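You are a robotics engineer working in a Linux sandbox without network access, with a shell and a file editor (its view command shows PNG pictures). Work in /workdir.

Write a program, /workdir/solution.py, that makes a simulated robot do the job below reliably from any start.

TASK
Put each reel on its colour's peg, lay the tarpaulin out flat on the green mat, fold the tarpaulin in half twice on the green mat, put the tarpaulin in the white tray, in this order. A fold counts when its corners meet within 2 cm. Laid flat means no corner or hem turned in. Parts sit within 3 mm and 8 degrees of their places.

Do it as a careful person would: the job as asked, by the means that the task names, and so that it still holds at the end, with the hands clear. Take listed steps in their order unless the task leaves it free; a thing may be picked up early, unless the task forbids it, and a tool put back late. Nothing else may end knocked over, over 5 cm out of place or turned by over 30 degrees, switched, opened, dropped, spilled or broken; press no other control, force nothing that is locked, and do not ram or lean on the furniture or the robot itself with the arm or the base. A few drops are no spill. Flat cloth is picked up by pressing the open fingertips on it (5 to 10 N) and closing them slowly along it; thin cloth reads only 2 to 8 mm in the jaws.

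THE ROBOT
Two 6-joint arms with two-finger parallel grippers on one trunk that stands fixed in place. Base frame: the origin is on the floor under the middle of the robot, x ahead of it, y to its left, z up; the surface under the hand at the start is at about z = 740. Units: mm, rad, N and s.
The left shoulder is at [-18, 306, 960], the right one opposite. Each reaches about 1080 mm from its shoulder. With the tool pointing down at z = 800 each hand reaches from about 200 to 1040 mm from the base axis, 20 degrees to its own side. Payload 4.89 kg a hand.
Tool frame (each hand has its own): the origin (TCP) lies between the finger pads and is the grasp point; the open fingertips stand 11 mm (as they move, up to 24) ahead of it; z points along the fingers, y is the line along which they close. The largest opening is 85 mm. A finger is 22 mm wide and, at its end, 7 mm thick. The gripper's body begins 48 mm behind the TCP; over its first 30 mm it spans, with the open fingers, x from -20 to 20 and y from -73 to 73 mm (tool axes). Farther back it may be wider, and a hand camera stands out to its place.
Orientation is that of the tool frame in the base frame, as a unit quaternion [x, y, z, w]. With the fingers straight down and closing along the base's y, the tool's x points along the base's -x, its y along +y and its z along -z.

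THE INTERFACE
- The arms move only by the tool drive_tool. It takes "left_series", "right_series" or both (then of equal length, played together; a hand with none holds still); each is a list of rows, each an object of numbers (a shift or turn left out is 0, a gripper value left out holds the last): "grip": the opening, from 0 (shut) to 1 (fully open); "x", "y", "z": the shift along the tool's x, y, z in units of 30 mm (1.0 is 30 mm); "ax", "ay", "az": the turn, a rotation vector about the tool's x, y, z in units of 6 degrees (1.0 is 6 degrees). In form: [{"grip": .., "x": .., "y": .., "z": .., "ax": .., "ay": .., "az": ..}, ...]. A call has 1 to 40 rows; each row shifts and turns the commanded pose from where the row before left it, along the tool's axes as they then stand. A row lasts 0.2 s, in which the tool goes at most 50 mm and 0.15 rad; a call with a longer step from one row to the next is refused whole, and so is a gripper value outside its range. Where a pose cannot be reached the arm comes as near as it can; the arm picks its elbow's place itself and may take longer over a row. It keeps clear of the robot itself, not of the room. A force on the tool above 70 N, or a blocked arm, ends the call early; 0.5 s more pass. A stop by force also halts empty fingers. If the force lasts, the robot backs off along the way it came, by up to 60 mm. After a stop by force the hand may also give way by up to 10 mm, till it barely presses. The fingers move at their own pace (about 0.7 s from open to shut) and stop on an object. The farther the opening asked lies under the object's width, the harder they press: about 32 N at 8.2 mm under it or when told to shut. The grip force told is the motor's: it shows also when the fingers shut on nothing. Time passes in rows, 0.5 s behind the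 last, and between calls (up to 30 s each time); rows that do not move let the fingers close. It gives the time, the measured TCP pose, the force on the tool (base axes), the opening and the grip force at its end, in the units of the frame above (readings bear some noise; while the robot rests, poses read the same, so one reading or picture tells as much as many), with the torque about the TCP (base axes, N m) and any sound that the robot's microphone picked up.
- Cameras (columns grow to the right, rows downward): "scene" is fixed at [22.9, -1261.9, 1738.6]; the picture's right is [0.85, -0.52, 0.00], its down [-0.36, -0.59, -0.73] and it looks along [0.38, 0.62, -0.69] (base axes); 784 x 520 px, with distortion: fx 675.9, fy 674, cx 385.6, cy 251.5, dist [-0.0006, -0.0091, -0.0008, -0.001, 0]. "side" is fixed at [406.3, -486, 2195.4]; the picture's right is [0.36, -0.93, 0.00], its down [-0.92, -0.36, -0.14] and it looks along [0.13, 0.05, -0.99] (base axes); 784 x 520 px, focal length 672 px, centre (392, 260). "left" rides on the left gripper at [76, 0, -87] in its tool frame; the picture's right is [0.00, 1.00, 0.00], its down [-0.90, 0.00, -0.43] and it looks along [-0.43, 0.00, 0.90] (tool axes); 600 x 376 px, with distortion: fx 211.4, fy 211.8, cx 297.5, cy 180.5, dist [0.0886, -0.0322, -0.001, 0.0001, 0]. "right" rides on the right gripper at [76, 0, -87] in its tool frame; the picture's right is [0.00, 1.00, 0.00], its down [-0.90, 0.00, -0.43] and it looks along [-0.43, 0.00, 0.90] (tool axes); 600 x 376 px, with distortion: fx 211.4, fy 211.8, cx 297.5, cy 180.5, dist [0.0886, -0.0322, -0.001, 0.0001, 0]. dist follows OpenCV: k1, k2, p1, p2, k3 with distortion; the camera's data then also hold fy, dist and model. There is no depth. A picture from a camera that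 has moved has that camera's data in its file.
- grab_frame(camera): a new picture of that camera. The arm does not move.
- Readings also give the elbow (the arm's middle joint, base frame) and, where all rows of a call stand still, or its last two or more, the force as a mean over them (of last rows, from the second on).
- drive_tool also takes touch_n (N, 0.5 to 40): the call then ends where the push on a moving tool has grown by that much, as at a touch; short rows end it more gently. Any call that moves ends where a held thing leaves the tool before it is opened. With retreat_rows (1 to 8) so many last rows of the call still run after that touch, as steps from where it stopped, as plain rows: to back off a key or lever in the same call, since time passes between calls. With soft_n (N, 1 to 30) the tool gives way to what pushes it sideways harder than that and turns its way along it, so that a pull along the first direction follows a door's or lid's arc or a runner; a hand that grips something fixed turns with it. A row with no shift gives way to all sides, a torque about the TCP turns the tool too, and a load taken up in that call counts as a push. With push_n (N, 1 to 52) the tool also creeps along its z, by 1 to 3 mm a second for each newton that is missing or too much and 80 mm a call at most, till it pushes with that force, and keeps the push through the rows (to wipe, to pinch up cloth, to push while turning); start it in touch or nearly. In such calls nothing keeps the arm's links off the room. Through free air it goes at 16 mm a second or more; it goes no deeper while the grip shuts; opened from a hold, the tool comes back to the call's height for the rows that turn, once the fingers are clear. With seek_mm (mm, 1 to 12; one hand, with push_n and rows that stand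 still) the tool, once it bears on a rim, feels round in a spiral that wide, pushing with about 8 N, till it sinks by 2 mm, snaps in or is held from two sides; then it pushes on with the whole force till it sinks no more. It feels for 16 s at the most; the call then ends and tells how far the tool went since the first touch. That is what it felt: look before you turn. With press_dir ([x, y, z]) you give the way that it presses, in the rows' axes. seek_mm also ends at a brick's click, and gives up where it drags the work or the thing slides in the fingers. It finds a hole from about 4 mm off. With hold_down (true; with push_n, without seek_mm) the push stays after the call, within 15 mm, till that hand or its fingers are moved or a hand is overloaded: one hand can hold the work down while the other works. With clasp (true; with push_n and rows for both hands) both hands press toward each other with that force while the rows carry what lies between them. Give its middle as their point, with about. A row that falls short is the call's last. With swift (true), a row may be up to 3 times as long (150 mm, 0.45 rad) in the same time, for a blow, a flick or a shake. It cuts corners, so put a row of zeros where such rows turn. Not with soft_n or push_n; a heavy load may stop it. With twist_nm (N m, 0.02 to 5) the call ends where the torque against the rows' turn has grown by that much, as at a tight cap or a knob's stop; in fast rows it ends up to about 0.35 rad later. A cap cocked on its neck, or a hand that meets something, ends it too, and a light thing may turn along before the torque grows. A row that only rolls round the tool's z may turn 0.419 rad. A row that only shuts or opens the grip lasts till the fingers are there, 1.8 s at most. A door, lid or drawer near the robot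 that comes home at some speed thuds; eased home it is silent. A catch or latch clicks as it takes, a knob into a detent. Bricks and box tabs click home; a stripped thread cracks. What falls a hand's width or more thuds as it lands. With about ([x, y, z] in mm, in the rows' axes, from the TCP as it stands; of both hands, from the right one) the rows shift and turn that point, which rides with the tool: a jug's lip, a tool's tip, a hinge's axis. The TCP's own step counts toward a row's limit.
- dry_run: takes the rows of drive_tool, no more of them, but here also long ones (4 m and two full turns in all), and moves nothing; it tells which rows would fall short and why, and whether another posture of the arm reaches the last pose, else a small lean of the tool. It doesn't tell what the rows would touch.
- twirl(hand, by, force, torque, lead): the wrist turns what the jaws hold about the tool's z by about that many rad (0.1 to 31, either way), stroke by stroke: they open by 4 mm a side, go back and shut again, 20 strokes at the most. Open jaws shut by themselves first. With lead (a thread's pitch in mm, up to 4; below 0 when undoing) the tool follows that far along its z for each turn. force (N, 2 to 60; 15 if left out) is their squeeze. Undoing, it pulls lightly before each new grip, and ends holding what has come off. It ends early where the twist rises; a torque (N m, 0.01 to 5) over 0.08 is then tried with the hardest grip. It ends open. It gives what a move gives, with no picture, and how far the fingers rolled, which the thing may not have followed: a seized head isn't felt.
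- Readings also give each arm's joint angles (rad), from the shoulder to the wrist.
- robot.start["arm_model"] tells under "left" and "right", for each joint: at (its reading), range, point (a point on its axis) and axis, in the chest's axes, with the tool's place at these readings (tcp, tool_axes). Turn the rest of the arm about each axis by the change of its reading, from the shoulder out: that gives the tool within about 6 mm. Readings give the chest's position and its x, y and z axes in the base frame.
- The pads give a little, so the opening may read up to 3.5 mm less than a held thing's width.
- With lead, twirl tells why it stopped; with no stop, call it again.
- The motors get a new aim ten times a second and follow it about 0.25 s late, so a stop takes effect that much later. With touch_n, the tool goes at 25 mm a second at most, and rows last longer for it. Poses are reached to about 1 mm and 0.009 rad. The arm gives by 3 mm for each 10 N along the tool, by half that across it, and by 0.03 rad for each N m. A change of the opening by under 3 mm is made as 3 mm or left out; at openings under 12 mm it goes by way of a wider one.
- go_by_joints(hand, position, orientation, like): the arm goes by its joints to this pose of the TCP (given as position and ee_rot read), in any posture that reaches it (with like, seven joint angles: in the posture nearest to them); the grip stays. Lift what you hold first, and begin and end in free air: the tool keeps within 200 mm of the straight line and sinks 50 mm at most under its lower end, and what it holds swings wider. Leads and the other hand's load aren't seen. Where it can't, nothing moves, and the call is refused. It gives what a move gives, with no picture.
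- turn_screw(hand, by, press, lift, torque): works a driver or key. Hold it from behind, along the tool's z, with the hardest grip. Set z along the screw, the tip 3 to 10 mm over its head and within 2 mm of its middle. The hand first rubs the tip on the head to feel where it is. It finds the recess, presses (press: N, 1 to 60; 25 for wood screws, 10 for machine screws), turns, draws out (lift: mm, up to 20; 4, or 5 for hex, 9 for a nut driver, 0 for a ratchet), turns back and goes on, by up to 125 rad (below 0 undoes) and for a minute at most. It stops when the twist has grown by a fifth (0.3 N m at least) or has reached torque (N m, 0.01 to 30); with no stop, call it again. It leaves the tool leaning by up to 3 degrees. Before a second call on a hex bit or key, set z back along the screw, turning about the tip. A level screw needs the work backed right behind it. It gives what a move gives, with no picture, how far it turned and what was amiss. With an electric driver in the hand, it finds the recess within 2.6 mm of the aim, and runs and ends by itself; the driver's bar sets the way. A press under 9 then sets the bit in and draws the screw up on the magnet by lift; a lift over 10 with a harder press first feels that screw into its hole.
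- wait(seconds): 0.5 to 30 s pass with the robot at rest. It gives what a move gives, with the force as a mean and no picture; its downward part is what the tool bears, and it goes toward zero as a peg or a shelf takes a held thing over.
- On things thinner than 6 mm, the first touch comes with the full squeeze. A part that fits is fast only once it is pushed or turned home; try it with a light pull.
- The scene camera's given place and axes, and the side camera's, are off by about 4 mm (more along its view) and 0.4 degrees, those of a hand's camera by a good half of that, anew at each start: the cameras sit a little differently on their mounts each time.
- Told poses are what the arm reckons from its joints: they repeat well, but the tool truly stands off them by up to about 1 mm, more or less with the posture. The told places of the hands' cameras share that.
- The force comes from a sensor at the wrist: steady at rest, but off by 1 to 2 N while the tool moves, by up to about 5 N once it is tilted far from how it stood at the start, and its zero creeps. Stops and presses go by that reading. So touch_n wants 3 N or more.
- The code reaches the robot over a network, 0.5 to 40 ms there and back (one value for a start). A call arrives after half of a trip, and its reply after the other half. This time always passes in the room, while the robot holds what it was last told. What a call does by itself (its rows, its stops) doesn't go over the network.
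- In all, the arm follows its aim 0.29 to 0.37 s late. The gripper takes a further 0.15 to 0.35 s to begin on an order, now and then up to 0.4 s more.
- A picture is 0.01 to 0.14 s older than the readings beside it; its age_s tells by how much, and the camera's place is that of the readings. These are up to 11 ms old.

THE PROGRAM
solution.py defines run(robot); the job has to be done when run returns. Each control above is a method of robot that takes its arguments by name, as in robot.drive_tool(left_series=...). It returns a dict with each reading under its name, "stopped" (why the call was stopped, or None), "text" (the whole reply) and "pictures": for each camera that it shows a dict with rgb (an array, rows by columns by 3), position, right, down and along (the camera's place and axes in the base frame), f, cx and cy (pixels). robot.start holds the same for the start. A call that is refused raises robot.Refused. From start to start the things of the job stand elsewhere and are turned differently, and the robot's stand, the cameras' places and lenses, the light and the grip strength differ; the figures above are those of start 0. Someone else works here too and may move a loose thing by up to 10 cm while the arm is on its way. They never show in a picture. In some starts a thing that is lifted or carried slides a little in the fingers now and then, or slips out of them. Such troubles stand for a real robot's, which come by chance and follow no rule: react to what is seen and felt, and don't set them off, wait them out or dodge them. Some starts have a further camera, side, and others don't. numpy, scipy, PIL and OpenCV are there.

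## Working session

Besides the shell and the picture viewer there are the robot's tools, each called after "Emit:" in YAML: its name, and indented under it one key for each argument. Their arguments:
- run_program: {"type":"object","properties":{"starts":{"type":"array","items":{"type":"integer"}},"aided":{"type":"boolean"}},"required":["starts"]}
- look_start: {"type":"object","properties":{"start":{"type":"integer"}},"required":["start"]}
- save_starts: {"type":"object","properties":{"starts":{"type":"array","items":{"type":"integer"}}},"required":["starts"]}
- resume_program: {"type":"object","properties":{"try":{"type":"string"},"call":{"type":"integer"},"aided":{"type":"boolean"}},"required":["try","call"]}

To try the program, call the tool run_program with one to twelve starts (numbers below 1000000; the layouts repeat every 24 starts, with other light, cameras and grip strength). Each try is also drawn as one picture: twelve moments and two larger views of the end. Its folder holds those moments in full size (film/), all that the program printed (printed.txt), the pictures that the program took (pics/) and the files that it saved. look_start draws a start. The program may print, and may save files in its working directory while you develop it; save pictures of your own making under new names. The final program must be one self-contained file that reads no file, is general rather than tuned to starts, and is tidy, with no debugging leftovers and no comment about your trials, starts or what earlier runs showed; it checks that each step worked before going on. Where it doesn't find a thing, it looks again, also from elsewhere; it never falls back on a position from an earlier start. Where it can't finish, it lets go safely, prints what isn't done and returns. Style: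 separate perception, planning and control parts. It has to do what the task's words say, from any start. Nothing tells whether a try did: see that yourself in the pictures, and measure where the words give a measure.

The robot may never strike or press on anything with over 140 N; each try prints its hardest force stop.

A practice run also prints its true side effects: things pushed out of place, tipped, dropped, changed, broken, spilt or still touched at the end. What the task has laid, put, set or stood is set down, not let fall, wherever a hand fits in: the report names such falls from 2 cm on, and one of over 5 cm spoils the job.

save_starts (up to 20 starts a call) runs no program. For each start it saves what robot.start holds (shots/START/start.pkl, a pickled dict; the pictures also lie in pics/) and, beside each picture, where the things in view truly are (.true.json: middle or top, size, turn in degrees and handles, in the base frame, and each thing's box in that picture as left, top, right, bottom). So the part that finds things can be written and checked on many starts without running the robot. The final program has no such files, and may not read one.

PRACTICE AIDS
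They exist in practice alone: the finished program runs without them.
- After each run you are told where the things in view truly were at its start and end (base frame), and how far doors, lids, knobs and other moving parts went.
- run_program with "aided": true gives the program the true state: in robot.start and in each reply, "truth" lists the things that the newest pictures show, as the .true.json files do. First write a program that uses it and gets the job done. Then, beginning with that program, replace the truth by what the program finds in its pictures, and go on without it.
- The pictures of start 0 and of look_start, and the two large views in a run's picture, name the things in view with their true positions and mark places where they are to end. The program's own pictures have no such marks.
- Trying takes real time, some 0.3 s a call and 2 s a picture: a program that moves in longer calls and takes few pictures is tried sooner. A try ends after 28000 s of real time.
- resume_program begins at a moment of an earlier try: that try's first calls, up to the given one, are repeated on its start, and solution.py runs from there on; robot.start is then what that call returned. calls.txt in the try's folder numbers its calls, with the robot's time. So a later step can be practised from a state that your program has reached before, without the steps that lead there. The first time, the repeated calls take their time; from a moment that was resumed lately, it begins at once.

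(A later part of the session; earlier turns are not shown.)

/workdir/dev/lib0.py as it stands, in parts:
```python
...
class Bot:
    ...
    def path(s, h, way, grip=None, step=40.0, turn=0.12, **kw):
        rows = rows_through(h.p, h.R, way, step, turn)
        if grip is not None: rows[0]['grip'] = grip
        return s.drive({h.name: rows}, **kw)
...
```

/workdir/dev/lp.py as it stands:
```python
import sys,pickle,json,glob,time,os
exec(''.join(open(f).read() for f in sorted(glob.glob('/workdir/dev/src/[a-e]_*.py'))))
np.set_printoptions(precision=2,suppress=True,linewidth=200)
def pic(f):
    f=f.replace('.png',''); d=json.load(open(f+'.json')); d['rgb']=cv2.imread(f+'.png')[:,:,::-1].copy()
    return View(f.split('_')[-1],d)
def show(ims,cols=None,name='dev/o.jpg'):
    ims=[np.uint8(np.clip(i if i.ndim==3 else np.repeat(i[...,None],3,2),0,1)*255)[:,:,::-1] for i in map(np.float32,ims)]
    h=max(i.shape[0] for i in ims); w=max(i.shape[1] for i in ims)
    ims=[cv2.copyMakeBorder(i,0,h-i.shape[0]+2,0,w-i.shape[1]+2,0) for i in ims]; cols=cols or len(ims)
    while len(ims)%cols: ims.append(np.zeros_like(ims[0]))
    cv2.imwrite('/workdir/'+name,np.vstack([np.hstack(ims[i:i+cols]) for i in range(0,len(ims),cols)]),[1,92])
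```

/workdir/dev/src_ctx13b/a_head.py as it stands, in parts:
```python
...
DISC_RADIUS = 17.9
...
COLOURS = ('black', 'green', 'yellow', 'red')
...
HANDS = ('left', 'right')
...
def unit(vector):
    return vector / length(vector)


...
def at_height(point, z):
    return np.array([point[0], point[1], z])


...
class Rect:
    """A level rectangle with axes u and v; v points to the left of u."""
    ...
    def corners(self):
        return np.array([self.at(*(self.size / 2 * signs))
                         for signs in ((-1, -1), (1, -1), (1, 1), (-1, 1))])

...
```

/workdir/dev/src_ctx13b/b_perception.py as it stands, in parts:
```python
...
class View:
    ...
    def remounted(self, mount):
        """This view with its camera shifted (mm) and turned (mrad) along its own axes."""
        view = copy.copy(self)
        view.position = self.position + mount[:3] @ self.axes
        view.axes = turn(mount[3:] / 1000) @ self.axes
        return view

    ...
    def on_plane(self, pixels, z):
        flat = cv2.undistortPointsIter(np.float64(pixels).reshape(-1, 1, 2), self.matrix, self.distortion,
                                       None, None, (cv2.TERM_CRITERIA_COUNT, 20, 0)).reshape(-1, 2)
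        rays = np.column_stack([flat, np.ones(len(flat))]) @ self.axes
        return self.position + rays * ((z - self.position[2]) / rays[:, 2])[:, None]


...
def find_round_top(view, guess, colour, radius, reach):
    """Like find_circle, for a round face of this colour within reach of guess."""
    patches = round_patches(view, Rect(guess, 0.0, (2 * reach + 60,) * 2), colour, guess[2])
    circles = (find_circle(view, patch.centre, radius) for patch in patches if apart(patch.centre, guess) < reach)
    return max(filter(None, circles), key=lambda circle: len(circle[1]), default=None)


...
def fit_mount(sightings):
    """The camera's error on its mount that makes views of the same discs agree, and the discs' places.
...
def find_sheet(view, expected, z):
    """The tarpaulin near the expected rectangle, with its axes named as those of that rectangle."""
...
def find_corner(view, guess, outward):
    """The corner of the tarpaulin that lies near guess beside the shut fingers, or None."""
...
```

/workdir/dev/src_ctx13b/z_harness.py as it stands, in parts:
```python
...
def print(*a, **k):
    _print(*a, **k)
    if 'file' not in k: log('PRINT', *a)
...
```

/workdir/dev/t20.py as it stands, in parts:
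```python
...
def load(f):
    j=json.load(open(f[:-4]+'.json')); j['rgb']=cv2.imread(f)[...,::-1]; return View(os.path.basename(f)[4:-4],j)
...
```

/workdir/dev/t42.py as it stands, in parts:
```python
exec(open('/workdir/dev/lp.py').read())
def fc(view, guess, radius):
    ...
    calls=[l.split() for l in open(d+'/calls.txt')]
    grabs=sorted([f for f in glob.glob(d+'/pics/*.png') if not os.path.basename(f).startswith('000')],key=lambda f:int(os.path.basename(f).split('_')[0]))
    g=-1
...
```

View /workdir/dev/o.jpg

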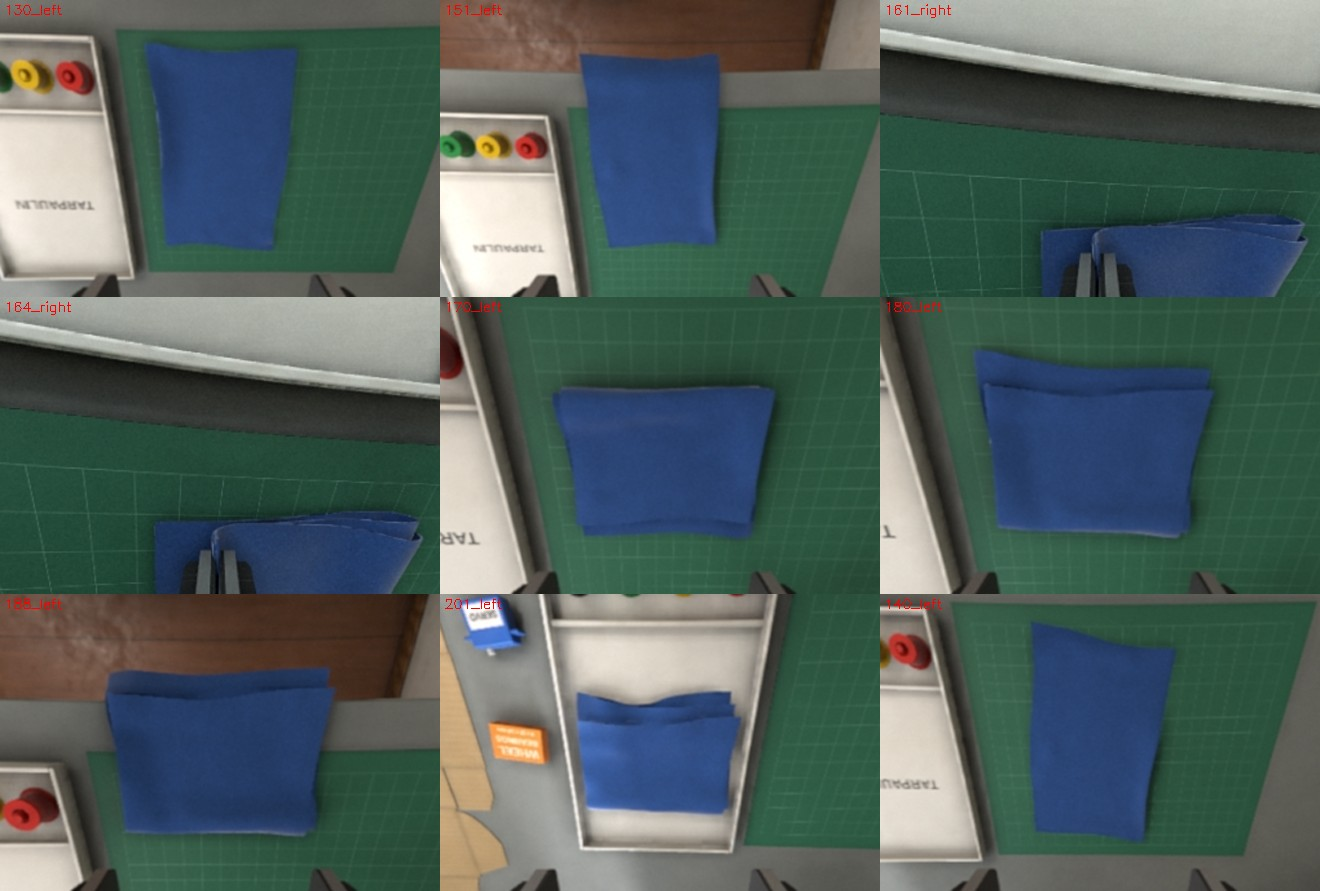

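```bash
cd /workdir; cp solution.py dev/final_059.py; cat dev/v0.py dev/src/z_harness.py; sed -n '/^def plan_shift/,$p' dev/src/c_planning.py; dev/build.sh
```

```text
def variant(k): return {}


# ---------------------------------------------------------------- dev harness
import time as _time, traceback as _tb, pickle as _pk
np.set_printoptions(precision=1, suppress=True, linewidth=200)
_STARTS = [(555,-81),(559,399),(459,456),(562,486),(453,476),(442,472),(488,478),(481,432),(565,346),(635,371),(571,491),(631,499),(443,407),(504,473),(480,364),(618,452),(569,317),(485,430),(555,294),(427,363),(548,463),(434,354),(480,447),(593,432)]
def log(*a):
    with open('log.txt', 'a') as f: print(*a, file=f)
class _Robot:
    def __init__(s, r):
        s.r = r; s.start = r.start; s.Refused = r.Refused; s.truth = r.start.get('truth'); s.n = 0; s.t0 = _time.time(); s.clock = 0
    def __getattr__(s, k):
        f = getattr(s.r, k)
        def call(**kw):
            s.n += 1
            r = f(**kw)
            s.clock = r.get('clock', s.clock)
            if r.get('truth'): s.truth = r['truth']
            hs = [h for h in HANDS if f'{h}_series' in kw]
            if k == 'dry_run': log('  dry', r['text'][:150].replace('\n', ' | ')); s.n -= 1
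            elif k == 'grab_frame': log(f'  #{s.n} grab {kw["camera"]}')
            else: log(f'  #{s.n} t{s.clock} r{_time.time()-s.t0:.0f} {len(kw[hs[0]+"_series"]) if hs else k} rows', {a: b for a, b in kw.items() if 'series' not in a}, *[(h[0], r[h+'_position'], r[h+'_force'], r[h+'_opening']) for h in hs], ('STOP ' + r['stopped'][:150]) if r.get('stopped') else '')
            return r
        return call
    def thing(s, name):
        return next((t for t in s.truth or [] if t['name'] == name), None)
def _tarp(R, tag):
    t = R.thing('tarpaulin')
    if not t: return
    c = np.array(t['own_corners'])
    g = {f'{i}{j}': (c[i]-c[j]).round().astype(int).tolist() for i in range(4) for j in range(i+1, 4) if np.linalg.norm(c[i]-c[j]) < 100}
    log('TARP', tag, c.astype(int).tolist(), 'top', t['top_z'], 'open', t['lies_open'], g, 'MAX', round(max([np.linalg.norm(v) for v in g.values()] + [0]), 1))
def _after(cls, name, fn):
    old = getattr(cls, name)
    def new(self, *a, **k):
        r = old(self, *a, **k); fn(self, r, *a, **k); return r
    setattr(cls, name, new)
def _before(cls, name, fn):
    old = getattr(cls, name)
    def new(self, *a, **k):
        fn(self, *a, **k); return old(self, *a, **k)
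    setattr(cls, name, new)
def _rect(r): return f'[{r.centre[:2]} {math.degrees(r.angle):.1f} {r.size}]'
def _m(job, r, exp):
    log('SHEET', job.folds_done, _rect(job.sheet.rect), 'exp', _rect(exp), job.sheet.corners[:, :2].round().astype(int).tolist())
    _tarp(job.rig.robot, f'f{job.folds_done}')
_after(Job, 'measure', _m)
_after(Job, 'survey', lambda j, r: log('SURVEY mat', _rect(j.space.mat), 'limit', round(j.space.limit), 'bay', _rect(j.tray.bay), 'tray', _rect(j.tray.outline), {k: v[:2] for k, v in j.reels.items()}))
_after(Job, 'calibrate', lambda j, r, h: log('CALIB', h, j.rig.mounts.get(h), {k: v[:2] for k, v in j.pegs.items()}))
def _tk(rig, hand, pose, opening=None, spare=None):
    t = [x['centre'] for x in rig.robot.truth or [] if 'reel' in x['name'] and apart(x['centre'], pose.p) < 20]
    log('TAKE', hand, pose.p, np.degrees(yaw_and_lean(pose.R)[0]).round(), 'true', t)
_before(Rig, 'take_reel', _tk)
_after(Rig, 'seat_reel', lambda rig, r, hand, pose: log('SEAT', r, pose.p, rig.pose(hand).p - pose.p))
_before(Rig, 'slide', lambda rig, p, opening=0: log('SLIDE', {h: (q[0].p[:2], q[-1].p[:2]) for h, q in p.paths.items()}, _rect(p.result)))
def _pn(rig, r, p):
    log('PINCH', r, {h: (p.spots[h][:2], round(math.degrees(yaw_and_lean(p.axes[h])[0])), (yaw_and_lean(p.axes[h])[1][:2]*10).round(), rig.opening(h), rig.tips(h) - p.spots[h]) for h in p.spots}, 'dir', round(math.degrees(bearing(p.direction)), 1), np.array(p.track)[[2, -1], 0])
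    rig.last_plan = p
_after(Rig, 'pinch', _pn)
WATCH = False
def _true_gaps(rig, plan):
    t = rig.robot.thing('tarpaulin')
    if not t: return None
    c = np.array(t['own_corners'], float)
    tips = {h: rig.tips(h) for h in HANDS}
    along = unit(at_height(tips['left'] - tips['right'], 0)); d = left_of(along) * math.copysign(1, left_of(along) @ plan.direction)
    return [((x - tips['right']) @ along, (x - tips['right']) @ d, x[2] - MAT_Z) for x in c]
def _cg(job, r, plan):
    tg = _true_gaps(job.rig, plan)
    log('TENT', job.folds_done, 'seen', None if r is None else r.round(1).tolist(), 'true', None if tg is None else np.array(tg).round(1).tolist(), 'span', round(apart(job.rig.tips('left'), job.rig.tips('right')), 1), 'open', [job.rig.opening(h) for h in HANDS])
_after(Job, 'corner_gaps', _cg)
_before(Job, 'rescue', lambda j, c, sq, up: log('RESCUE', c, _rect(sq), up))
_after(Rig, 'press', lambda rig, r, poses, o, f: log('PRESS', o, f, {h[0]: (rig.force(h), (rig.pose(h).R.T @ rig.readings[h + '_torque'] * 1000).round(), round(rig.tips(h)[2] - MAT_Z, 1), round(1000 * rig.pose(h).R[2, 1])) for h in poses}))
_after(Rig, 'tauten', lambda rig, r, spots: log('TAUT', length(r['left']), rig.force('left'), rig.force('right')))
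_co = Job.corner_offset
def _co2(j, plan, side):
    r = _co(j, plan, side); log('OFFS', side, r, 'other', _co(j, plan, -side), 'flap', round(flap(j.sheet, plan.grasp), 1), 'lean', plan.stations[-1].lean); return r
Job.corner_offset = _co2
_after(Rig, 'take_hem', lambda rig, r, plan, n: log('HOLD', r, {k: np.round(v, 1) for k, v in plan.grips.items()}, 'open', [rig.opening(h) for h in HANDS]))
_before(Job, 'fold_again', lambda j: log('SHIFT', j.lower_shift, j.open_side))
_print = print
def print(*a, **k):
    _print(*a, **k)
    if 'file' not in k: log('PRINT', *a)
_run = run
def run(robot):
    k = min(range(24), key=lambda i: apart(_STARTS[i], robot.start['left_position']))
    v = variant(k); globals().update(v)
    log('LAYOUT', k, v, _time.strftime('%H:%M:%S'))
    R = _Robot(robot)
    try: (globals().get('experiment') or _run)(R)
    except Exception: log('CRASH', _tb.format_exc()); _print('CRASH')
    log('END', _time.strftime('%H:%M:%S'), R.clock)
def plan_shift(space, stages, lead):
    """One hand presses on a folded sheet, lead mm from its middle along u, and moves it through the rectangles."""
    steps = stages[:1]
    for now, goal in zip(stages, stages[1:]):
        count = math.ceil(max(abs(goal.angle - now.angle) / 0.3, apart(now.centre, goal.centre) / 60, 1))
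        steps += [Rect(now.centre + share * (goal.centre - now.centre), now.angle + share * (goal.angle - now.angle),
                       now.size) for share in np.linspace(0, 1, count + 1)[1:]]
    points, angles = [step.at(lead, 0) for step in steps], [step.angle for step in steps]
    return cheapest([(cost + 0.001 * apart(points[0], space.arms[hand].base), SlidePlan({hand: poses}, steps[-1]))
                     for hand in HANDS for cost, poses in _press_paths(space, hand, points, angles)[:1]])


def near_hem(sheet):
    """The frame that has its origin in the middle of the sheet's first hem, with u pointing into the sheet."""
    right, left = sheet.corners[[0, 3]]
    return Rect((right + left) / 2, bearing(-left_of(left - right)), (0, apart(right, left)))


def over_the_edge(sheet, edge, side, overhangs):
    """Where the sheet lies when its near corners, right and left, jut out so far over the table's edge at side."""
    hem = near_hem(sheet)
    angle = edge.angle + (overhangs[1] - overhangs[0]) / hem.size[1]
    placed = Rect(edge.at(-np.mean(overhangs), side), angle, hem.size)
    return Rect(placed.at(*hem.local(sheet.rect.centre)), sheet.rect.angle + wrap(angle - hem.angle), sheet.rect.size)


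def hem_pose(grip, station):
    """A hand's pose at a station, whose point lies on the line through the lower fingertips, at the hem's middle."""
    way = heading(station.angle)
    inward = -grip.camera_side * left_of(way)
    axes = tilt(station.lean * way) @ pointing(bearing(inward), grip.slant * inward)
    jaws = math.cos(station.lean) * way + math.sin(station.lean) * UP
    return tips_at(station.point + grip.aside * left_of(way) + station.opening / 2 * jaws, axes, station.opening)


def hem_paths(grips, stations):
    return {hand: [hem_pose(grip, station) for station in stations] for hand, grip in grips.items()}


def scoop(grasp):
    """Stations that bring the open lower fingers under the jutting hem and lift it, up to the station grasp."""
    return [Station(grasp.point + way * heading(grasp.angle) + height * UP, grasp.angle, grasp.lean, FULL_OPENING)
            for way, height in ((-45, 60), (-42, -SCOOP_DEPTH), (-2, -SCOOP_DEPTH), (-1, -14), (0, -4))]


def closing(grasp):
    """Stations that shut the jaws after the scoop, while the lower fingertips keep nearly still."""
    return [Station(grasp.point - 4 * share * UP, grasp.angle, grasp.lean, share * FULL_OPENING)
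            for share in np.linspace(1, 0, 11)]


def hem_plans(space, asides, grasp, stations):
    """The ways in which the hands, {hand: place along the hem}, can scoop it up and carry it; upright ones first."""
    stations_all = scoop(grasp) + stations
    usable = []
    for hand, aside in asides.items():
        camera_sides = (np.sign(aside),) if len(asides) == 2 else (1, -1)
        grips = (Grip(aside, *way) for way in itertools.product(np.arange(-0.5, 0.66, 0.05), camera_sides))
        usable.append([grip for grip in grips if space.fits(hand, (hem_pose(grip, at) for at in stations_all))])
    for choice in sorted(itertools.product(*usable), key=lambda choice: sum(grip.slant ** 2 for grip in choice)):
        grips = dict(zip(asides, choice))
        if len(grips) == 1 or all(space.gap(dict(zip(grips, poses))) > 12
                                  for poses in zip(*hem_paths(grips, stations_all).values())):
            yield HemPlan(grips, grasp, stations)


def both_corners(sheet):
    aside = near_hem(sheet).size[1] / 2 - HEM_INSET
    return {'left': aside, 'right': -aside}


def flap(sheet, grasp):
    """How far the hem will stand out beyond the fingertips, once it is folded over."""
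    return (grasp.point - near_hem(sheet).centre) @ heading(grasp.angle) + SCOOP_GAP


def plan_landing(sheet, side):
    """Where the near hem is to fall in the second fold.

    A skewed sheet cannot meet exactly at both sides, so it is made to meet at side, where the loose corners are.
    """
    hem, near, far = near_hem(sheet), sheet.corners[[0, 3]], sheet.corners[[1, 2]]
    axis = bearing((far - near).sum(0))
    skew = wrap(axis - bearing(-left_of(near[1] - near[0] + far[1] - far[0])))
    corner = Rect(far[(side + 1) // 2], 2 * (axis - FOLD_SKEW * skew) - hem.angle, hem.size)
    return Rect(corner.at(-FALL_SHORT[0], -side * (hem.size[1] / 2 + FALL_SHORT[1])), corner.angle, hem.size)


def fold_over(start, end, peak):
    """Stations that take a hem from start up to the height peak, which sets the crease, and down to end."""
    shape = [(0.04, 25, start.lean), (0.21, peak - 20, start.lean / 3), (0.29, peak, 0),
             (0.45, peak - 8, end.lean / 3), (0.69, peak - 40, end.lean / 1.5)]
    return [start] + [Station(at_height(start.point + share * (end.point - start.point), MAT_Z + height),
                              start.angle + share * wrap(end.angle - start.angle), lean)
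                      for share, height, lean in shape] + [end]


def second_fold_plans(space, sheet, grasp, side):
    """The ways to fold the near hem onto the far one.

    Where an arm is too short for that, the sheet is first drawn to the mat's near edge and the hands lean forward.
    """
    landing = plan_landing(sheet, side)
    half = apart(landing.centre, near_hem(sheet).centre) / 2
    room = space.mat.local(landing.centre)[0] - half + space.mat.size[0] / 2
    for back, lean in [(0, -HEM_LEAN)] + [(room, lean) for lean in np.arange(-HEM_LEAN, 0.5, 0.1)]:
        shift = -back * heading(grasp.angle)
        start = grasp._replace(point=grasp.point + shift + 0.1 * back * UP)
        end = Station(landing.at(-flap(sheet, grasp), 0, MAT_Z + HEM_HEIGHT) + shift, landing.angle, lean)
        yield from hem_plans(space, both_corners(sheet), grasp, fold_over(start, end, half - flap(sheet, grasp) + PEAK))


def corrected(plan, ahead, aside):
    """The plan of a fold whose hem is to fall so much farther ahead and to the left."""
    end, peak = plan.stations[-1], max(station.point[2] for station in plan.stations) - MAT_Z
    end = end._replace(point=Rect(end.point, end.angle, (0, 0)).at(ahead, aside, end.point[2]))
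    return plan._replace(stations=fold_over(plan.stations[0], end, peak + 0.6 * ahead))


def laid_in_the_bay(start, sheet, bay):
    """Stations that lift a sheet by its hem, carry it over the bay and draw it flat on the bay's floor."""
    askew = wrap(bearing(sheet.rect.centre - near_hem(sheet).centre) - start.angle)
    depths, sides = Rect(start.point, start.angle + askew, (0, 0)).local(sheet.corners).T
    hang = depths.max()
    clear = TRAY_RIM_Z + hang + 25
    lift = [Station(at_height(start.point + ahead * heading(start.angle), z), start.angle, start.lean)
            for ahead, z in ((5, TABLE_Z + 30), (60, TABLE_Z + hang), (90, clear))]
    landing = ((65, clear - TRAY_FLOOR_Z), (65, hang + 5), (37, hang - 12), (-5, hang - 50), (-35, 10))
    return lift + [Station(bay.at(ahead, -(sides.min() + sides.max()) / 2, TRAY_FLOOR_Z + height), bay.angle - askew,
                           start.lean) for ahead, height in landing]


def drawn_into_the_bay(start, aside, sheet, bay):
    """Stations that draw a sheet by one corner over the mat and the tray's rim, so that it trails and stays flat."""
    angle, corner = start.angle, start.point + aside * left_of(heading(start.angle))
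    diagonal = bearing(sheet.rect.centre - corner) - angle
    marks = [corner + 40 * (UP / 2 - left_of(heading(angle)))] + [bay.at(a, b, TABLE_Z + z) for a, b, z in DRAG_MARKS]
    stations = []
    for mark in marks:
        for place in np.linspace(corner, mark, 5)[1:]:
            angle -= (place - corner) @ left_of(heading(angle + diagonal)) / HITCH
            corner = place
            stations.append(Station(corner - aside * left_of(heading(angle)), angle, DRAG_LEAN))
    return stations


def both_reach(space, bay):
    """Whether both hands can hold a hem over the far end of the bay."""
    station = Station(bay.at(65, 0, TRAY_RIM_Z + 100), bay.angle, SCOOP_LEAN)
    return any(hem_plans(space, {'left': 70.0, 'right': -70.0}, station, []))


def stow_plans(space, sheet, grasp, bay):
    """The ways to get the folded sheet into the bay; hanging from one hand, it would curl up."""
    asides = both_corners(sheet)
    yield from hem_plans(space, asides, grasp, laid_in_the_bay(grasp, sheet, bay))
    for hand in space.hands_near(bay.centre):
        yield from hem_plans(space, {hand: asides['right']}, grasp,
                             drawn_into_the_bay(grasp, asides['right'], sheet, bay))


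def plan_half_turn(space, now):
    """One hand turns the folded sheet end for end, at the nearest place where it stays on the mat."""
    room = np.maximum(space.mat.size - length(now.size), 0) / 2
    centre = space.mat.at(*np.clip(space.mat.local(now.centre), -room, room))
    plans = (plan_shift(space, [now, Rect(centre, now.angle, now.size), Rect(centre, now.angle + half, now.size)], 0.0)
             for half in (math.pi, -math.pi))
    return next(filter(None, plans), None)

2034 solution.py
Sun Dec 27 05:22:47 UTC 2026
```

Emit:
run_program:
  starts: [2403]
  aided: true

```text
start 2403: the program ran to its end; ended at 323 s after 173 calls; force stops 0; side effects: none; picture: runs/060_start2403/film.png
truly, at the start (base frame, mm): red strap reel middle [677.0, 112.0, 755.0], turned 63.0 degrees; yellow strap reel middle [624.0, 169.0, 755.0], turned -133.0 degrees; green strap reel middle [589.0, 241.0, 755.0], turned 76.0 degrees; black strap reel middle [775.0, 117.0, 755.0], turned 178.0 degrees; tarpaulin middle [675.0, 570.0, 742.0], its own corners [[857.0, 699.0, 756.0], [510.0, 697.0, 743.0], [494.0, 439.0, 742.0], [854.0, 441.0, 744.0]], 100% lying open; green mat top [710.0, 240.0, 742.0], turned -90.0 degrees; white tray top [753.0, -95.0, 745.0], turned -90.0 degrees; white tray middle [715.0, -95.0, 758.0], turned -90.0 degrees; spare servo middle [632.0, -255.0, 750.0], turned -82.0 degrees; bearing packet middle [740.0, -255.0, 749.0], turned -96.0 degrees; spares box left front ear middle [625.0, -337.0, 741.0], turned to -0.0 degrees (shut 90.0, open 0.0)
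truly, at the end (base frame, mm): red strap reel middle [589.0, -24.0, 758.0], turned 63.0 degrees; yellow strap reel middle [589.0, -72.0, 758.0], turned -133.0 degrees; green strap reel middle [589.0, -121.0, 758.0], turned 77.0 degrees; black strap reel middle [590.0, -171.0, 758.0], turned 179.0 degrees; tarpaulin middle [754.0, -94.0, 752.0], its own corners [[694.0, -6.0, 751.0], [697.0, -12.0, 749.0], [692.0, -11.0, 748.0], [683.0, -16.0, 746.0]], 25% lying open; green mat top [710.0, 240.0, 742.0], turned -90.0 degrees; white tray top [753.0, -96.0, 745.0], turned -90.0 degrees; spare servo middle [632.0, -255.0, 750.0], turned -82.0 degrees; spares box left front ear middle [625.0, -337.0, 741.0], turned to -0.0 degrees (shut 90.0, open 0.0); spares box inner wall middle [566.0, -450.0, 741.0], turned to -0.0 degrees (shut 90.0, open 0.0); spares box wall top middle [595.0, -450.0, 741.0], turned to -0.0 degrees (shut 90.0, open 0.0); spares box front wall middle [625.0, -450.0, 741.0], turned to -0.0 degrees (shut 90.0, open 0.0); spares box left side middle [714.0, -337.0, 741.0], turned to -0.0 degrees (shut 90.0, open 0.0); bearing packet middle [740.0, -255.0, 749.0], turned -96.0 degrees; white tray middle [715.0, -96.0, 758.0], turned -90.0 degrees
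truly, parts that move: spares box left front ear turns from 90 (shut) to 0 (open) degrees: -0 at the start, -0 to -0 on the way, -0 at the end; spares box left side turns from 90 (shut) to 0 (open) degrees: -0 at the start, -0 to -0 on the way, -0 at the end; spares box inner wall turns from 90 (shut) to 0 (open) degrees: -0 at the start, -0 to -0 on the way, -0 at the end; spares box wall top turns from 90 (shut) to 0 (open) degrees: -0 at the start, -0 to -0 on the way, -0 at the end; spares box front wall turns from 90 (shut) to 0 (open) degrees: -0 at the start, -0 to -0 on the way, -0 at the end; spares box left back ear turns from 90 (shut) to 0 (open) degrees: 0 at the start, 0 to 0 on the way, 0 at the end; spares box left lid wing turns from 90 (shut) to 0 (open) degrees: 0 at the start, 0 to 0 on the way, 0 at the end; spares box back wall turns from 90 (shut) to 0 (open) degrees: -0 at the start, -0 to -0 on the way, -0 at the end
Done.
```

```bash
cd /workdir; grep -E "^(SHEET|TARP|OFFS|HOLD|SHIFT|PRINT)" runs/060_start2403/log.txt | cut -c1-260; for f in runs/05[45]_start*/log.txt; do echo $f $(grep -E "^OFFS" $f | sed 's/OFFS//; s/lean.*//' | tr '\n' '|' | cut -c1-200) $(grep -m1 "^TARP f2" $f | sed 's/.*open [0-9.]* //' | cut -c1-150); done
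```

```text
SHEET 0 [[692.3 239.3] 1.3 [266.5 357.3]] exp [[694.9 238.9] 0.1 [270. 360.]] [[565, 59], [831, 63], [820, 418], [553, 417]]
TARP f0 [[835, 61, 743], [820, 416, 743], [554, 416, 744], [567, 57, 743]] top 748.0 open 1.0 {} MAX 0
SHEET 1 [[691.8 153.8] -89.5 [180.4 276.9]] exp [[687.  149.8] -88.5 [178.6 270.5]] [[554, 243], [552, 59], [830, 68], [831, 245]]
TARP f1 [[835, 246, 743], [822, 244, 745], [557, 241, 745], [566, 238, 743]] top 758.0 open 0.52 {'01': [13, 2, -2], '23': [-9, 3, 2]} MAX 13.3
SHIFT [9.  0.1 0. ] [-0.  1.  0.]
SHEET 1 [[704.3 199.6] 85.2 [178.8 274.2]] exp [[707.  199.2] 90.5 [180.4 276.9]] [[832, 100], [850, 281], [579, 296], [556, 121]]
TARP f1 [[557, 120, 743], [571, 120, 745], [834, 99, 745], [826, 104, 743]] top 758.0 open 0.52 {'01': [-14, 0, -2], '23': [8, -5, 2]} MAX 14.1
SHEET 1 [[613.6 151. ] 2.9 [269.4 175. ]] exp [[610.1 150.2] 2.7 [274.2 178.8]] [[480, 57], [750, 70], [746, 251], [478, 226]]
TARP f1 [[479, 52, 730], [489, 54, 739], [753, 69, 746], [745, 73, 743]] top 758.0 open 0.51 {'01': [-10, -2, -9], '23': [8, -4, 3]} MAX 13.6
HOLD True {'left': array([64.2, -0. ,  1. ]), 'right': array([-64.2,   0. ,  -1. ])} open [2.3, 2.9]
OFFS -1 [3.6 3.5] other [17.8  7.1] flap 23.8 lean -0.2
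OFFS -1 [0.8 3.7] other [13.7  8.9] flap 23.8 lean -0.2
SHEET 2 [[681.3 153.2] 4.5 [133.5 187. ]] exp [[670.1 150.1] 6.6 [137.1 175. ]] [[622, 51], [752, 69], [744, 251], [608, 242]]
TARP f2 [[752, 69, 748], [749, 73, 746], [755, 72, 745], [745, 75, 743]] top 762.0 open 0.27 {'01': [3, -4, 2], '02': [-3, -3, 3], '03': [7, -6, 5], '12': [-6, 1, 1], '13': [4, -2, 3], '23': [10, -3, 2]} MAX 10.6
SHEET 2 [[681.4 149.7] -178.6 [136.6 183.1]] exp [[681.3 153.2] 184.5 [133.5 187. ]] [[745, 244], [614, 239], [612, 56], [754, 60]]
TARP f2 [[617, 238, 748], [620, 234, 746], [614, 236, 745], [624, 233, 743]] top 762.0 open 0.28 {'01': [-3, 4, 2], '02': [3, 2, 3], '03': [-7, 5, 5], '12': [6, -2, 1], '13': [-4, 1, 3], '23': [-10, 3, 2]} MAX 10.6
SHEET 2 [[543.7 144.6] 0.8 [128.4 179.1]] exp [[538.1 143.9] -0.0 [136.6 183.1]] [[483, 58], [609, 53], [607, 237], [476, 232]]
TARP f2 [[478, 235, 739], [481, 231, 739], [476, 233, 735], [486, 229, 735]] top 762.0 open 0.26 {'01': [-3, 4, 0], '02': [2, 2, 4], '03': [-8, 6, 4], '12': [5, -2, 4], '13': [-5, 2, 4], '23': [-10, 4, 0]} MAX 10.8
HOLD True {'left': array([66.9, -0. ,  1. ]), 'right': array([-66.9,  -0. ,  -1. ])} open [4.4, 3.9]
SHEET 2 [[752.8 -97.7] 1.6 [126.8 177.9]] exp [[751.2 -95.2] 0.2 [220. 178.]] [[690, -187], [818, -186], [814, -4], [688, -13]]
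TARP f2 [[694, -6, 751], [697, -12, 749], [692, -11, 748], [683, -16, 746]] top 770.0 open 0.25 {'01': [-3, 6, 2], '02': [2, 5, 3], '03': [11, 10, 5], '12': [5, -1, 1], '13': [14, 4, 3], '23': [9, 5, 2]} MAX 15.7
PRINT Done.
runs/054_start254/log.txt -1 [-2.8 8.5] other [10.3 11. ] flap 25.0 | -1 [-0.5 4.7] other [17.7 7.4] flap 25.0 | -1 [-3. 1.3] other [19.2 4.9] flap 25.0 | {'01': [2, -2, 1], '02': [-3, 2, 3], '03': [6, -2, 5], '12': [-5, 4, 2], '13': [4, 0, 4], '23': [9, -4, 2]} MAX 10.0
runs/054_start960/log.txt -1 [15.5 13.1] other [-21.4 2.8] flap 23.5 | -1 [-0.6 2.1] other [-24.3 -6.8] flap 23.5 | {'01': [2, -13, 0], '02': [-16, -1, -5], '03': [-13, 2, 0], '12': [-18, 12, -5], '13': [-15, 15, 0], '23': [3, 3, 5]} MAX 22.2
runs/054_start961/log.txt -1 [-4.6 1.9] other [19.8 2.5] flap 24.8 | -1 [-1.7 2.3] other [21.4 4. ] flap 24.8 | {'01': [1, -6, 1], '02': [-3, -1, 3], '03': [4, -4, 5], '12': [-4, 5, 2], '13': [3, 2, 4], '23': [7, -3, 2]} MAX 7.9
runs/054_start964/log.txt -1 [-5.5 -1.8] other [20.1 1.4] flap 22.8 | -1 [-0.2 1. ] other [23.3 3.5] flap 22.8 | {'01': [2, -7, 1], '02': [-3, -1, 3], '03': [6, -5, 5], '12': [-5, 6, 2], '13': [4, 2, 4], '23': [9, -4, 2]} MAX 10.0
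runs/054_start970/log.txt -1 [-3.7 1.4] other [18.6 2.2] flap 24.0 | {'01': [1, -6, 1], '02': [-1, 2, 3], '03': [7, -3, 5], '12': [-2, 8, 2], '13': [6, 3, 4], '23': [8, -5, 2]} MAX 9.6
runs/054_start972/log.txt -1 [-2.1 -1.6] other [-8.9 -2.9] flap 24.2 | {'01': [6, -4, 2], '02': [2, -7, -5], '03': [2, -6, -2], '12': [-4, -3, -7], '13': [-4, -2, -4], '23': [0, 1, 3]} MAX 8.8
runs/054_start975/log.txt -1 [-0.6 5. ] other [22.8 3.7] flap 22.4 | -1 [0.5 2.6] other [25.7 2.9] flap 22.4 | {'01': [0, -6, 2], '02': [-6, 0, 4], '03': [0, -3, 6], '12': [-6, 6, 2], '13': [0, 3, 4], '23': [6, -3, 2]} MAX 8.7
runs/054_start976/log.txt -1 [-7.6 -2.6] other [10.6 8.8] flap 22.4 | -1 [-0.7 -0.7] other [17.1 9.1] flap 22.4 | {'01': [0, -7, 2], '02': [-3, -3, 4], '03': [3, -8, 6], '12': [-3, 4, 2], '13': [3, -1, 4], '23': [6, -5, 2]} MAX 10.4
runs/054_start977/log.txt -1 [-2.4 -1.8] other [19.7 2.4] flap 23.3 | {'01': [2, -7, 1], '02': [0, 0, 3], '03': [9, -3, 5], '12': [-2, 7, 2], '13': [7, 4, 4], '23': [9, -3, 2]} MAX 10.7
runs/054_start978/log.txt
runs/054_start979/log.txt -1 [-6.4 -1.4] other [16.6 3.2] flap 24.0 | -1 [-1.8 0.5] other [18.6 5.1] flap 24.0 | {'01': [1, -8, 1], '02': [-2, -1, 3], '03': [6, -6, 5], '12': [-3, 7, 2], '13': [5, 2, 4], '23': [8, -5, 2]} MAX 9.8
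runs/054_start984/log.txt -1 [ 5. -4.4] other [-3.1 -7.9] flap 22.8 | -1 [10.1 -7.1] other [-3.9 -6.3] flap 22.8 | -1 [-0.5 -7. ] other [-14.3 -5.2] flap 22.8 | {'01': [-8, -16, 0], '03': [-16, -18, -8], '13': [-8, -2, -8]} MAX 25.4
runs/055_start1008/log.txt -1 [ 1.6 -0.9] other [-20.7 -1.4] flap 23.8 | {'01': [-8, -12, 0], '02': [0, -7, -10], '03': [0, -3, -3], '12': [8, 5, -10], '13': [8, 9, -3], '23': [0, 4, 7]} MAX 14.4
runs/055_start1010/log.txt -1 [-6.1 -1.1] other [20.1 0.7] flap 23.2 | -1 [1.3 1.5] other [25.3 3.6] flap 23.2 | {'01': [1, -8, 2], '02': [-6, -1, 3], '03': [1, -5, 5], '12': [-7, 7, 1], '13': [0, 3, 3], '23': [7, -4, 2]} MAX 9.9
runs/055_start1013/log.txt -1 [-7. -0.7] other [12.4 6.9] flap 23.2 | -1 [-1.4 0.1] other [17. 6.9] flap 23.2 | {'01': [1, -5, 2], '02': [-2, -2, 4], '03': [6, -7, 6], '12': [-3, 3, 2], '13': [5, -2, 4], '23': [8, -5, 2]} MAX 11.0
runs/055_start1019/log.txt -1 None other [26.2 -2.5] flap 23.7 | {'01': [3, -6, 2], '02': [0, 5, 4], '03': [11, 2, 6], '12': [-3, 11, 2], '13': [8, 8, 4], '23': [11, -3, 2]} MAX 12.7
runs/055_start1022/log.txt -1 [-7.3 3. ] other [20.1 3.3] flap 22.5 | -1 [0.2 2.1] other [27.1 2.9] flap 22.5 | {'01': [-2, -5, 0], '02': [-11, -1, 1], '03': [-4, -5, 4], '12': [-9, 4, 1], '13': [-2, 0, 4], '23': [7, -4, 3]} MAX 11.1
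runs/055_start1029/log.txt
runs/055_start1032/log.txt -1 [5.5 2.7] other [-17.7 -0. ] flap 23.5 | -1 [4.7 0.7] other [-17.1 -3.1] flap 23.5 | -1 [-1.4 -0. ] other [-22.6 -4.1] flap 23.5 | {'01': [-1, -13, 1], '02': [-10, -5, -8], '03': [-6, -2, -1], '12': [-9, 8, -9], '13': [-5, 11, -2], '23': [4, 3, 7]} MAX 15.0
runs/055_start960/log.txt -1 [-2.2 -0.7] other [-20.3 -3.1] flap 24.2 | {'01': [3, -14, 0], '02': [-8, -2, -7], '03': [-4, -1, -2], '12': [-11, 12, -7], '13': [-7, 13, -2], '23': [4, 1, 5]} MAX 17.7
runs/055_start972/log.txt -1 [-0.4 0.8] other [-8.3 -2. ] flap 25.6 | {'01': [8, -5, 2], '02': [4, -8, -5], '03': [5, -6, -2], '12': [-4, -3, -7], '13': [-3, -1, -4], '23': [1, 2, 3]} MAX 10.2
runs/055_start978/log.txt -1 [-10.3 -1.1] other [15.9 0.6] flap 21.4 | -1 [-2.1 0.8] other [22.7 2.7] flap 21.4 | {'01': [2, -8, 1], '02': [0, 1, 3], '03': [7, -3, 5], '12': [-2, 9, 2], '13': [5, 5, 4], '23': [7, -4, 2]} MAX 9.4
runs/055_start984/log.txt -1 [ 1.4 -2. ] other [-15.9 -4.5] flap 23.7 | {'01': [-3, -13, 0], '02': [-10, -10, -10], '03': [-6, -6, -3], '12': [-7, 3, -10], '13': [-3, 7, -3], '23': [4, 4, 7]} MAX 17.3
runs/055_start996/log.txt -1 [-7.9 -0.5] other [-19.8 -2.3] flap 25.5 | -1 [-2.2 -2.4] other [-12.1 -3.5] flap 25.5 | {'01': [6, -5, 2], '02': [-1, -7, -5], '03': [2, -3, -2], '12': [-7, -2, -7], '13': [-4, 2, -4], '23': [3, 4, 3]} MAX 10.1
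```

```bash
cd /workdir; cat > /tmp/t2.py <<'EOF'
exec(open('dev/lp.py').read())
def mounts(d):
    fs=sorted(glob.glob(d+'/pics/*.png')); fs=[f for f in fs if not os.path.basename(f).startswith('000')][1:9]
    pegs={c:np.array([590,y,745.]) for c,y in zip(COLOURS,(-169,-120,-71,-22))}; M={}
    for h in HANDS:
        S=[]
        for f in fs:
            if h in f:
                v=pic(f)
                for c in COLOURS:
                    q=find_round_top(v,pegs[c],c,DISC_RADIUS,20)
                    if q: S.append((v,c,*q))
        M[h]=fit_mount(S)[0]
    return M
def tips(f):
    d=json.load(open(f.replace('.png','.json'))); r,dn,al=(np.array(d[k]) for k in ('right','down','along'))
    x=-0.9*dn-0.43*al; z=-0.43*dn+0.9*al; x=unit(x); z=unit(z)
    return np.array(d['position'])-76*x+87*z+24.2*z
for d in ('runs/059_start2403','runs/060_start2403'):
    M=mounts(d); print(d,M)
    fs=sorted(glob.glob(d+'/pics/*.png'))
    for f in fs[-11:]:
        h=f[:-4].split('_')[-1]; v=pic(f).remounted(M[h])
        if v.position[2]<900:
            t=tips(f); print(f[-13:],'tips',t,'corner',find_corner(v,at_height(t+[28,-22,0],744),unit(np.array([1,-1,0.]))))
        else:
            s=find_sheet(v,Rect(v.on_plane([[300,120]],742)[0],0,(200,200)),745); print(f[-13:],s.corners[:,:2].round().tolist(),s.rect.size)
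EOF
python3 /tmp/t2.py; sed -n '100,140p' runs/059_start2403/calls.txt | tr '\n' ';'
```

```text
runs/059_start2403 {'left': array([ 1.08,  1.19, -5.32,  0.43, -2.25,  3.47]), 'right': array([ 0.1 ,  2.84, -2.75,  0.28, -0.02,  1.07])}
/130_left.png [[549.0, 62.0], [825.0, 63.0], [834.0, 243.0], [556.0, 245.0]] [277.37 181.4 ]
/140_left.png [[555.0, 122.0], [830.0, 98.0], [851.0, 278.0], [580.0, 296.0]] [273.61 178.78]
/142_left.png [[555.0, 121.0], [674.0, 105.0], [673.0, 288.0], [580.0, 295.0]] [107.01 179.01]
/151_left.png [[481.0, 57.0], [752.0, 71.0], [747.0, 252.0], [479.0, 226.0]] [270.6 175.6]
161_right.png tips [723.43  91.35 753.88] corner [749.43  75.75 744.  ]
164_right.png tips [721.02  92.86 754.57] corner [750.12  74.76 744.  ]
/170_left.png [[611.0, 58.0], [751.0, 71.0], [754.0, 253.0], [610.0, 252.0]] [141.26 188.19]
/172_left.png [[614.0, 64.0], [750.0, 70.0], [743.0, 179.0], [611.0, 179.0]] [134.1  112.65]
/180_left.png [[602.0, 64.0], [749.0, 60.0], [752.0, 250.0], [613.0, 247.0]] [143.03 186.62]
/188_left.png [[479.0, 61.0], [618.0, 53.0], [614.0, 243.0], [476.0, 233.0]] [138.83 180.94]
/201_left.png [[684.0, -182.0], [819.0, -189.0], [824.0, -5.0], [683.0, -21.0]] [137.97 172.81]
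runs/060_start2403 {'left': array([ 1.21,  1.03, -4.19, -0.15, -2.95,  1.76]), 'right': array([-0.21,  2.69, -2.55,  1.34, -2.03,  1.65])}
/145_left.png [[556.0, 121.0], [673.0, 106.0], [673.0, 289.0], [579.0, 295.0]] [106.05 178.67]
/154_left.png [[480.0, 58.0], [751.0, 69.0], [746.0, 252.0], [478.0, 226.0]] [269.57 175.42]
164_right.png tips [720.08  90.18 754.41] corner [752.68  73.68 744.  ]
/165_left.png tips [706.12 215.84 754.11] corner [744.02 180.06 744.  ]
168_right.png tips [723.16  92.47 754.93] corner [753.36  76.17 744.  ]
/169_left.png tips [707.01 217.4  754.66] corner [742.39 180.52 744.  ]
/175_left.png [[621.0, 49.0], [753.0, 68.0], [745.0, 252.0], [608.0, 243.0]] [135.17 189.05]
/177_left.png [[623.0, 57.0], [752.0, 71.0], [741.0, 178.0], [611.0, 178.0]] [129.76 115.04]
/185_left.png [[612.0, 56.0], [755.0, 60.0], [748.0, 243.0], [614.0, 240.0]] [138.53 183.77]
/193_left.png [[483.0, 56.0], [611.0, 51.0], [607.0, 239.0], [476.0, 233.0]] [129.51 182.16]
/206_left.png [[691.0, -189.0], [819.0, -187.0], [814.0, -3.0], [688.0, -13.0]] [127.36 179.52]
100 181.5 s drive_tool;101 184.0 s drive_tool;102 185.9 s drive_tool;103 188.4 s drive_tool;104 190.9 s drive_tool;105 190.9 s grab_frame;106 194.1 s drive_tool;107 195.4 s drive_tool;108 196.9 s drive_tool;109 198.4 s drive_tool;110 206.5 s drive_tool;111 207.8 s drive_tool;112 210.9 s drive_tool;113 210.9 s grab_frame;114 212.9 s drive_tool;115 212.9 s grab_frame;116 214.8 s drive_tool;117 216.2 s drive_tool;118 217.7 s drive_tool;119 219.2 s drive_tool;120 221.4 s drive_tool;121 222.7 s drive_tool;122 225.2 s drive_tool;123 225.3 s grab_frame;124 225.4 s dry_run;125 229.1 s drive_tool;126 231.8 s drive_tool;127 233.7 s drive_tool;128 236.8 s drive_tool;129 239.5 s drive_tool;130 242.8 s drive_tool;131 242.8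 s grab_frame;132 246.1 s drive_tool;133 249.4 s drive_tool;134 249.5 s grab_frame;135 250.8 s drive_tool;136 252.7 s drive_tool;137 256.4 s drive_tool;138 259.5 s drive_tool;139 259.5 s grab_frame;140 262.0 s drive_tool;
```

```bash
cd /workdir; python3 - <<'EOF'
import cv2,numpy as np
fs=['059_start2403/pics/164_right','060_start2403/pics/168_right','059_start2403/pics/151_left','060_start2403/pics/154_left','059_start2403/pics/170_left','060_start2403/pics/175_left']
cr=[(230,150,490,330)]*2+[(210,20,390,110)]*2+[(190,55,410,210)]*2
ims=[cv2.resize(cv2.imread('runs/'+f+'.png')[c[1]:c[3],c[0]:c[2]],(640,int(640*(c[3]-c[1])/(c[2]-c[0]))),interpolation=cv2.INTER_CUBIC) for f,c in zip(fs,cr)]
ims=[np.uint8(np.clip(i*1.4,0,255)) for i in ims]
cv2.imwrite('dev/o.jpg',np.vstack([np.hstack(ims[i:i+2]) for i in (0,2,4)]),[1,90])
EOF
```

```text
(no output)
```

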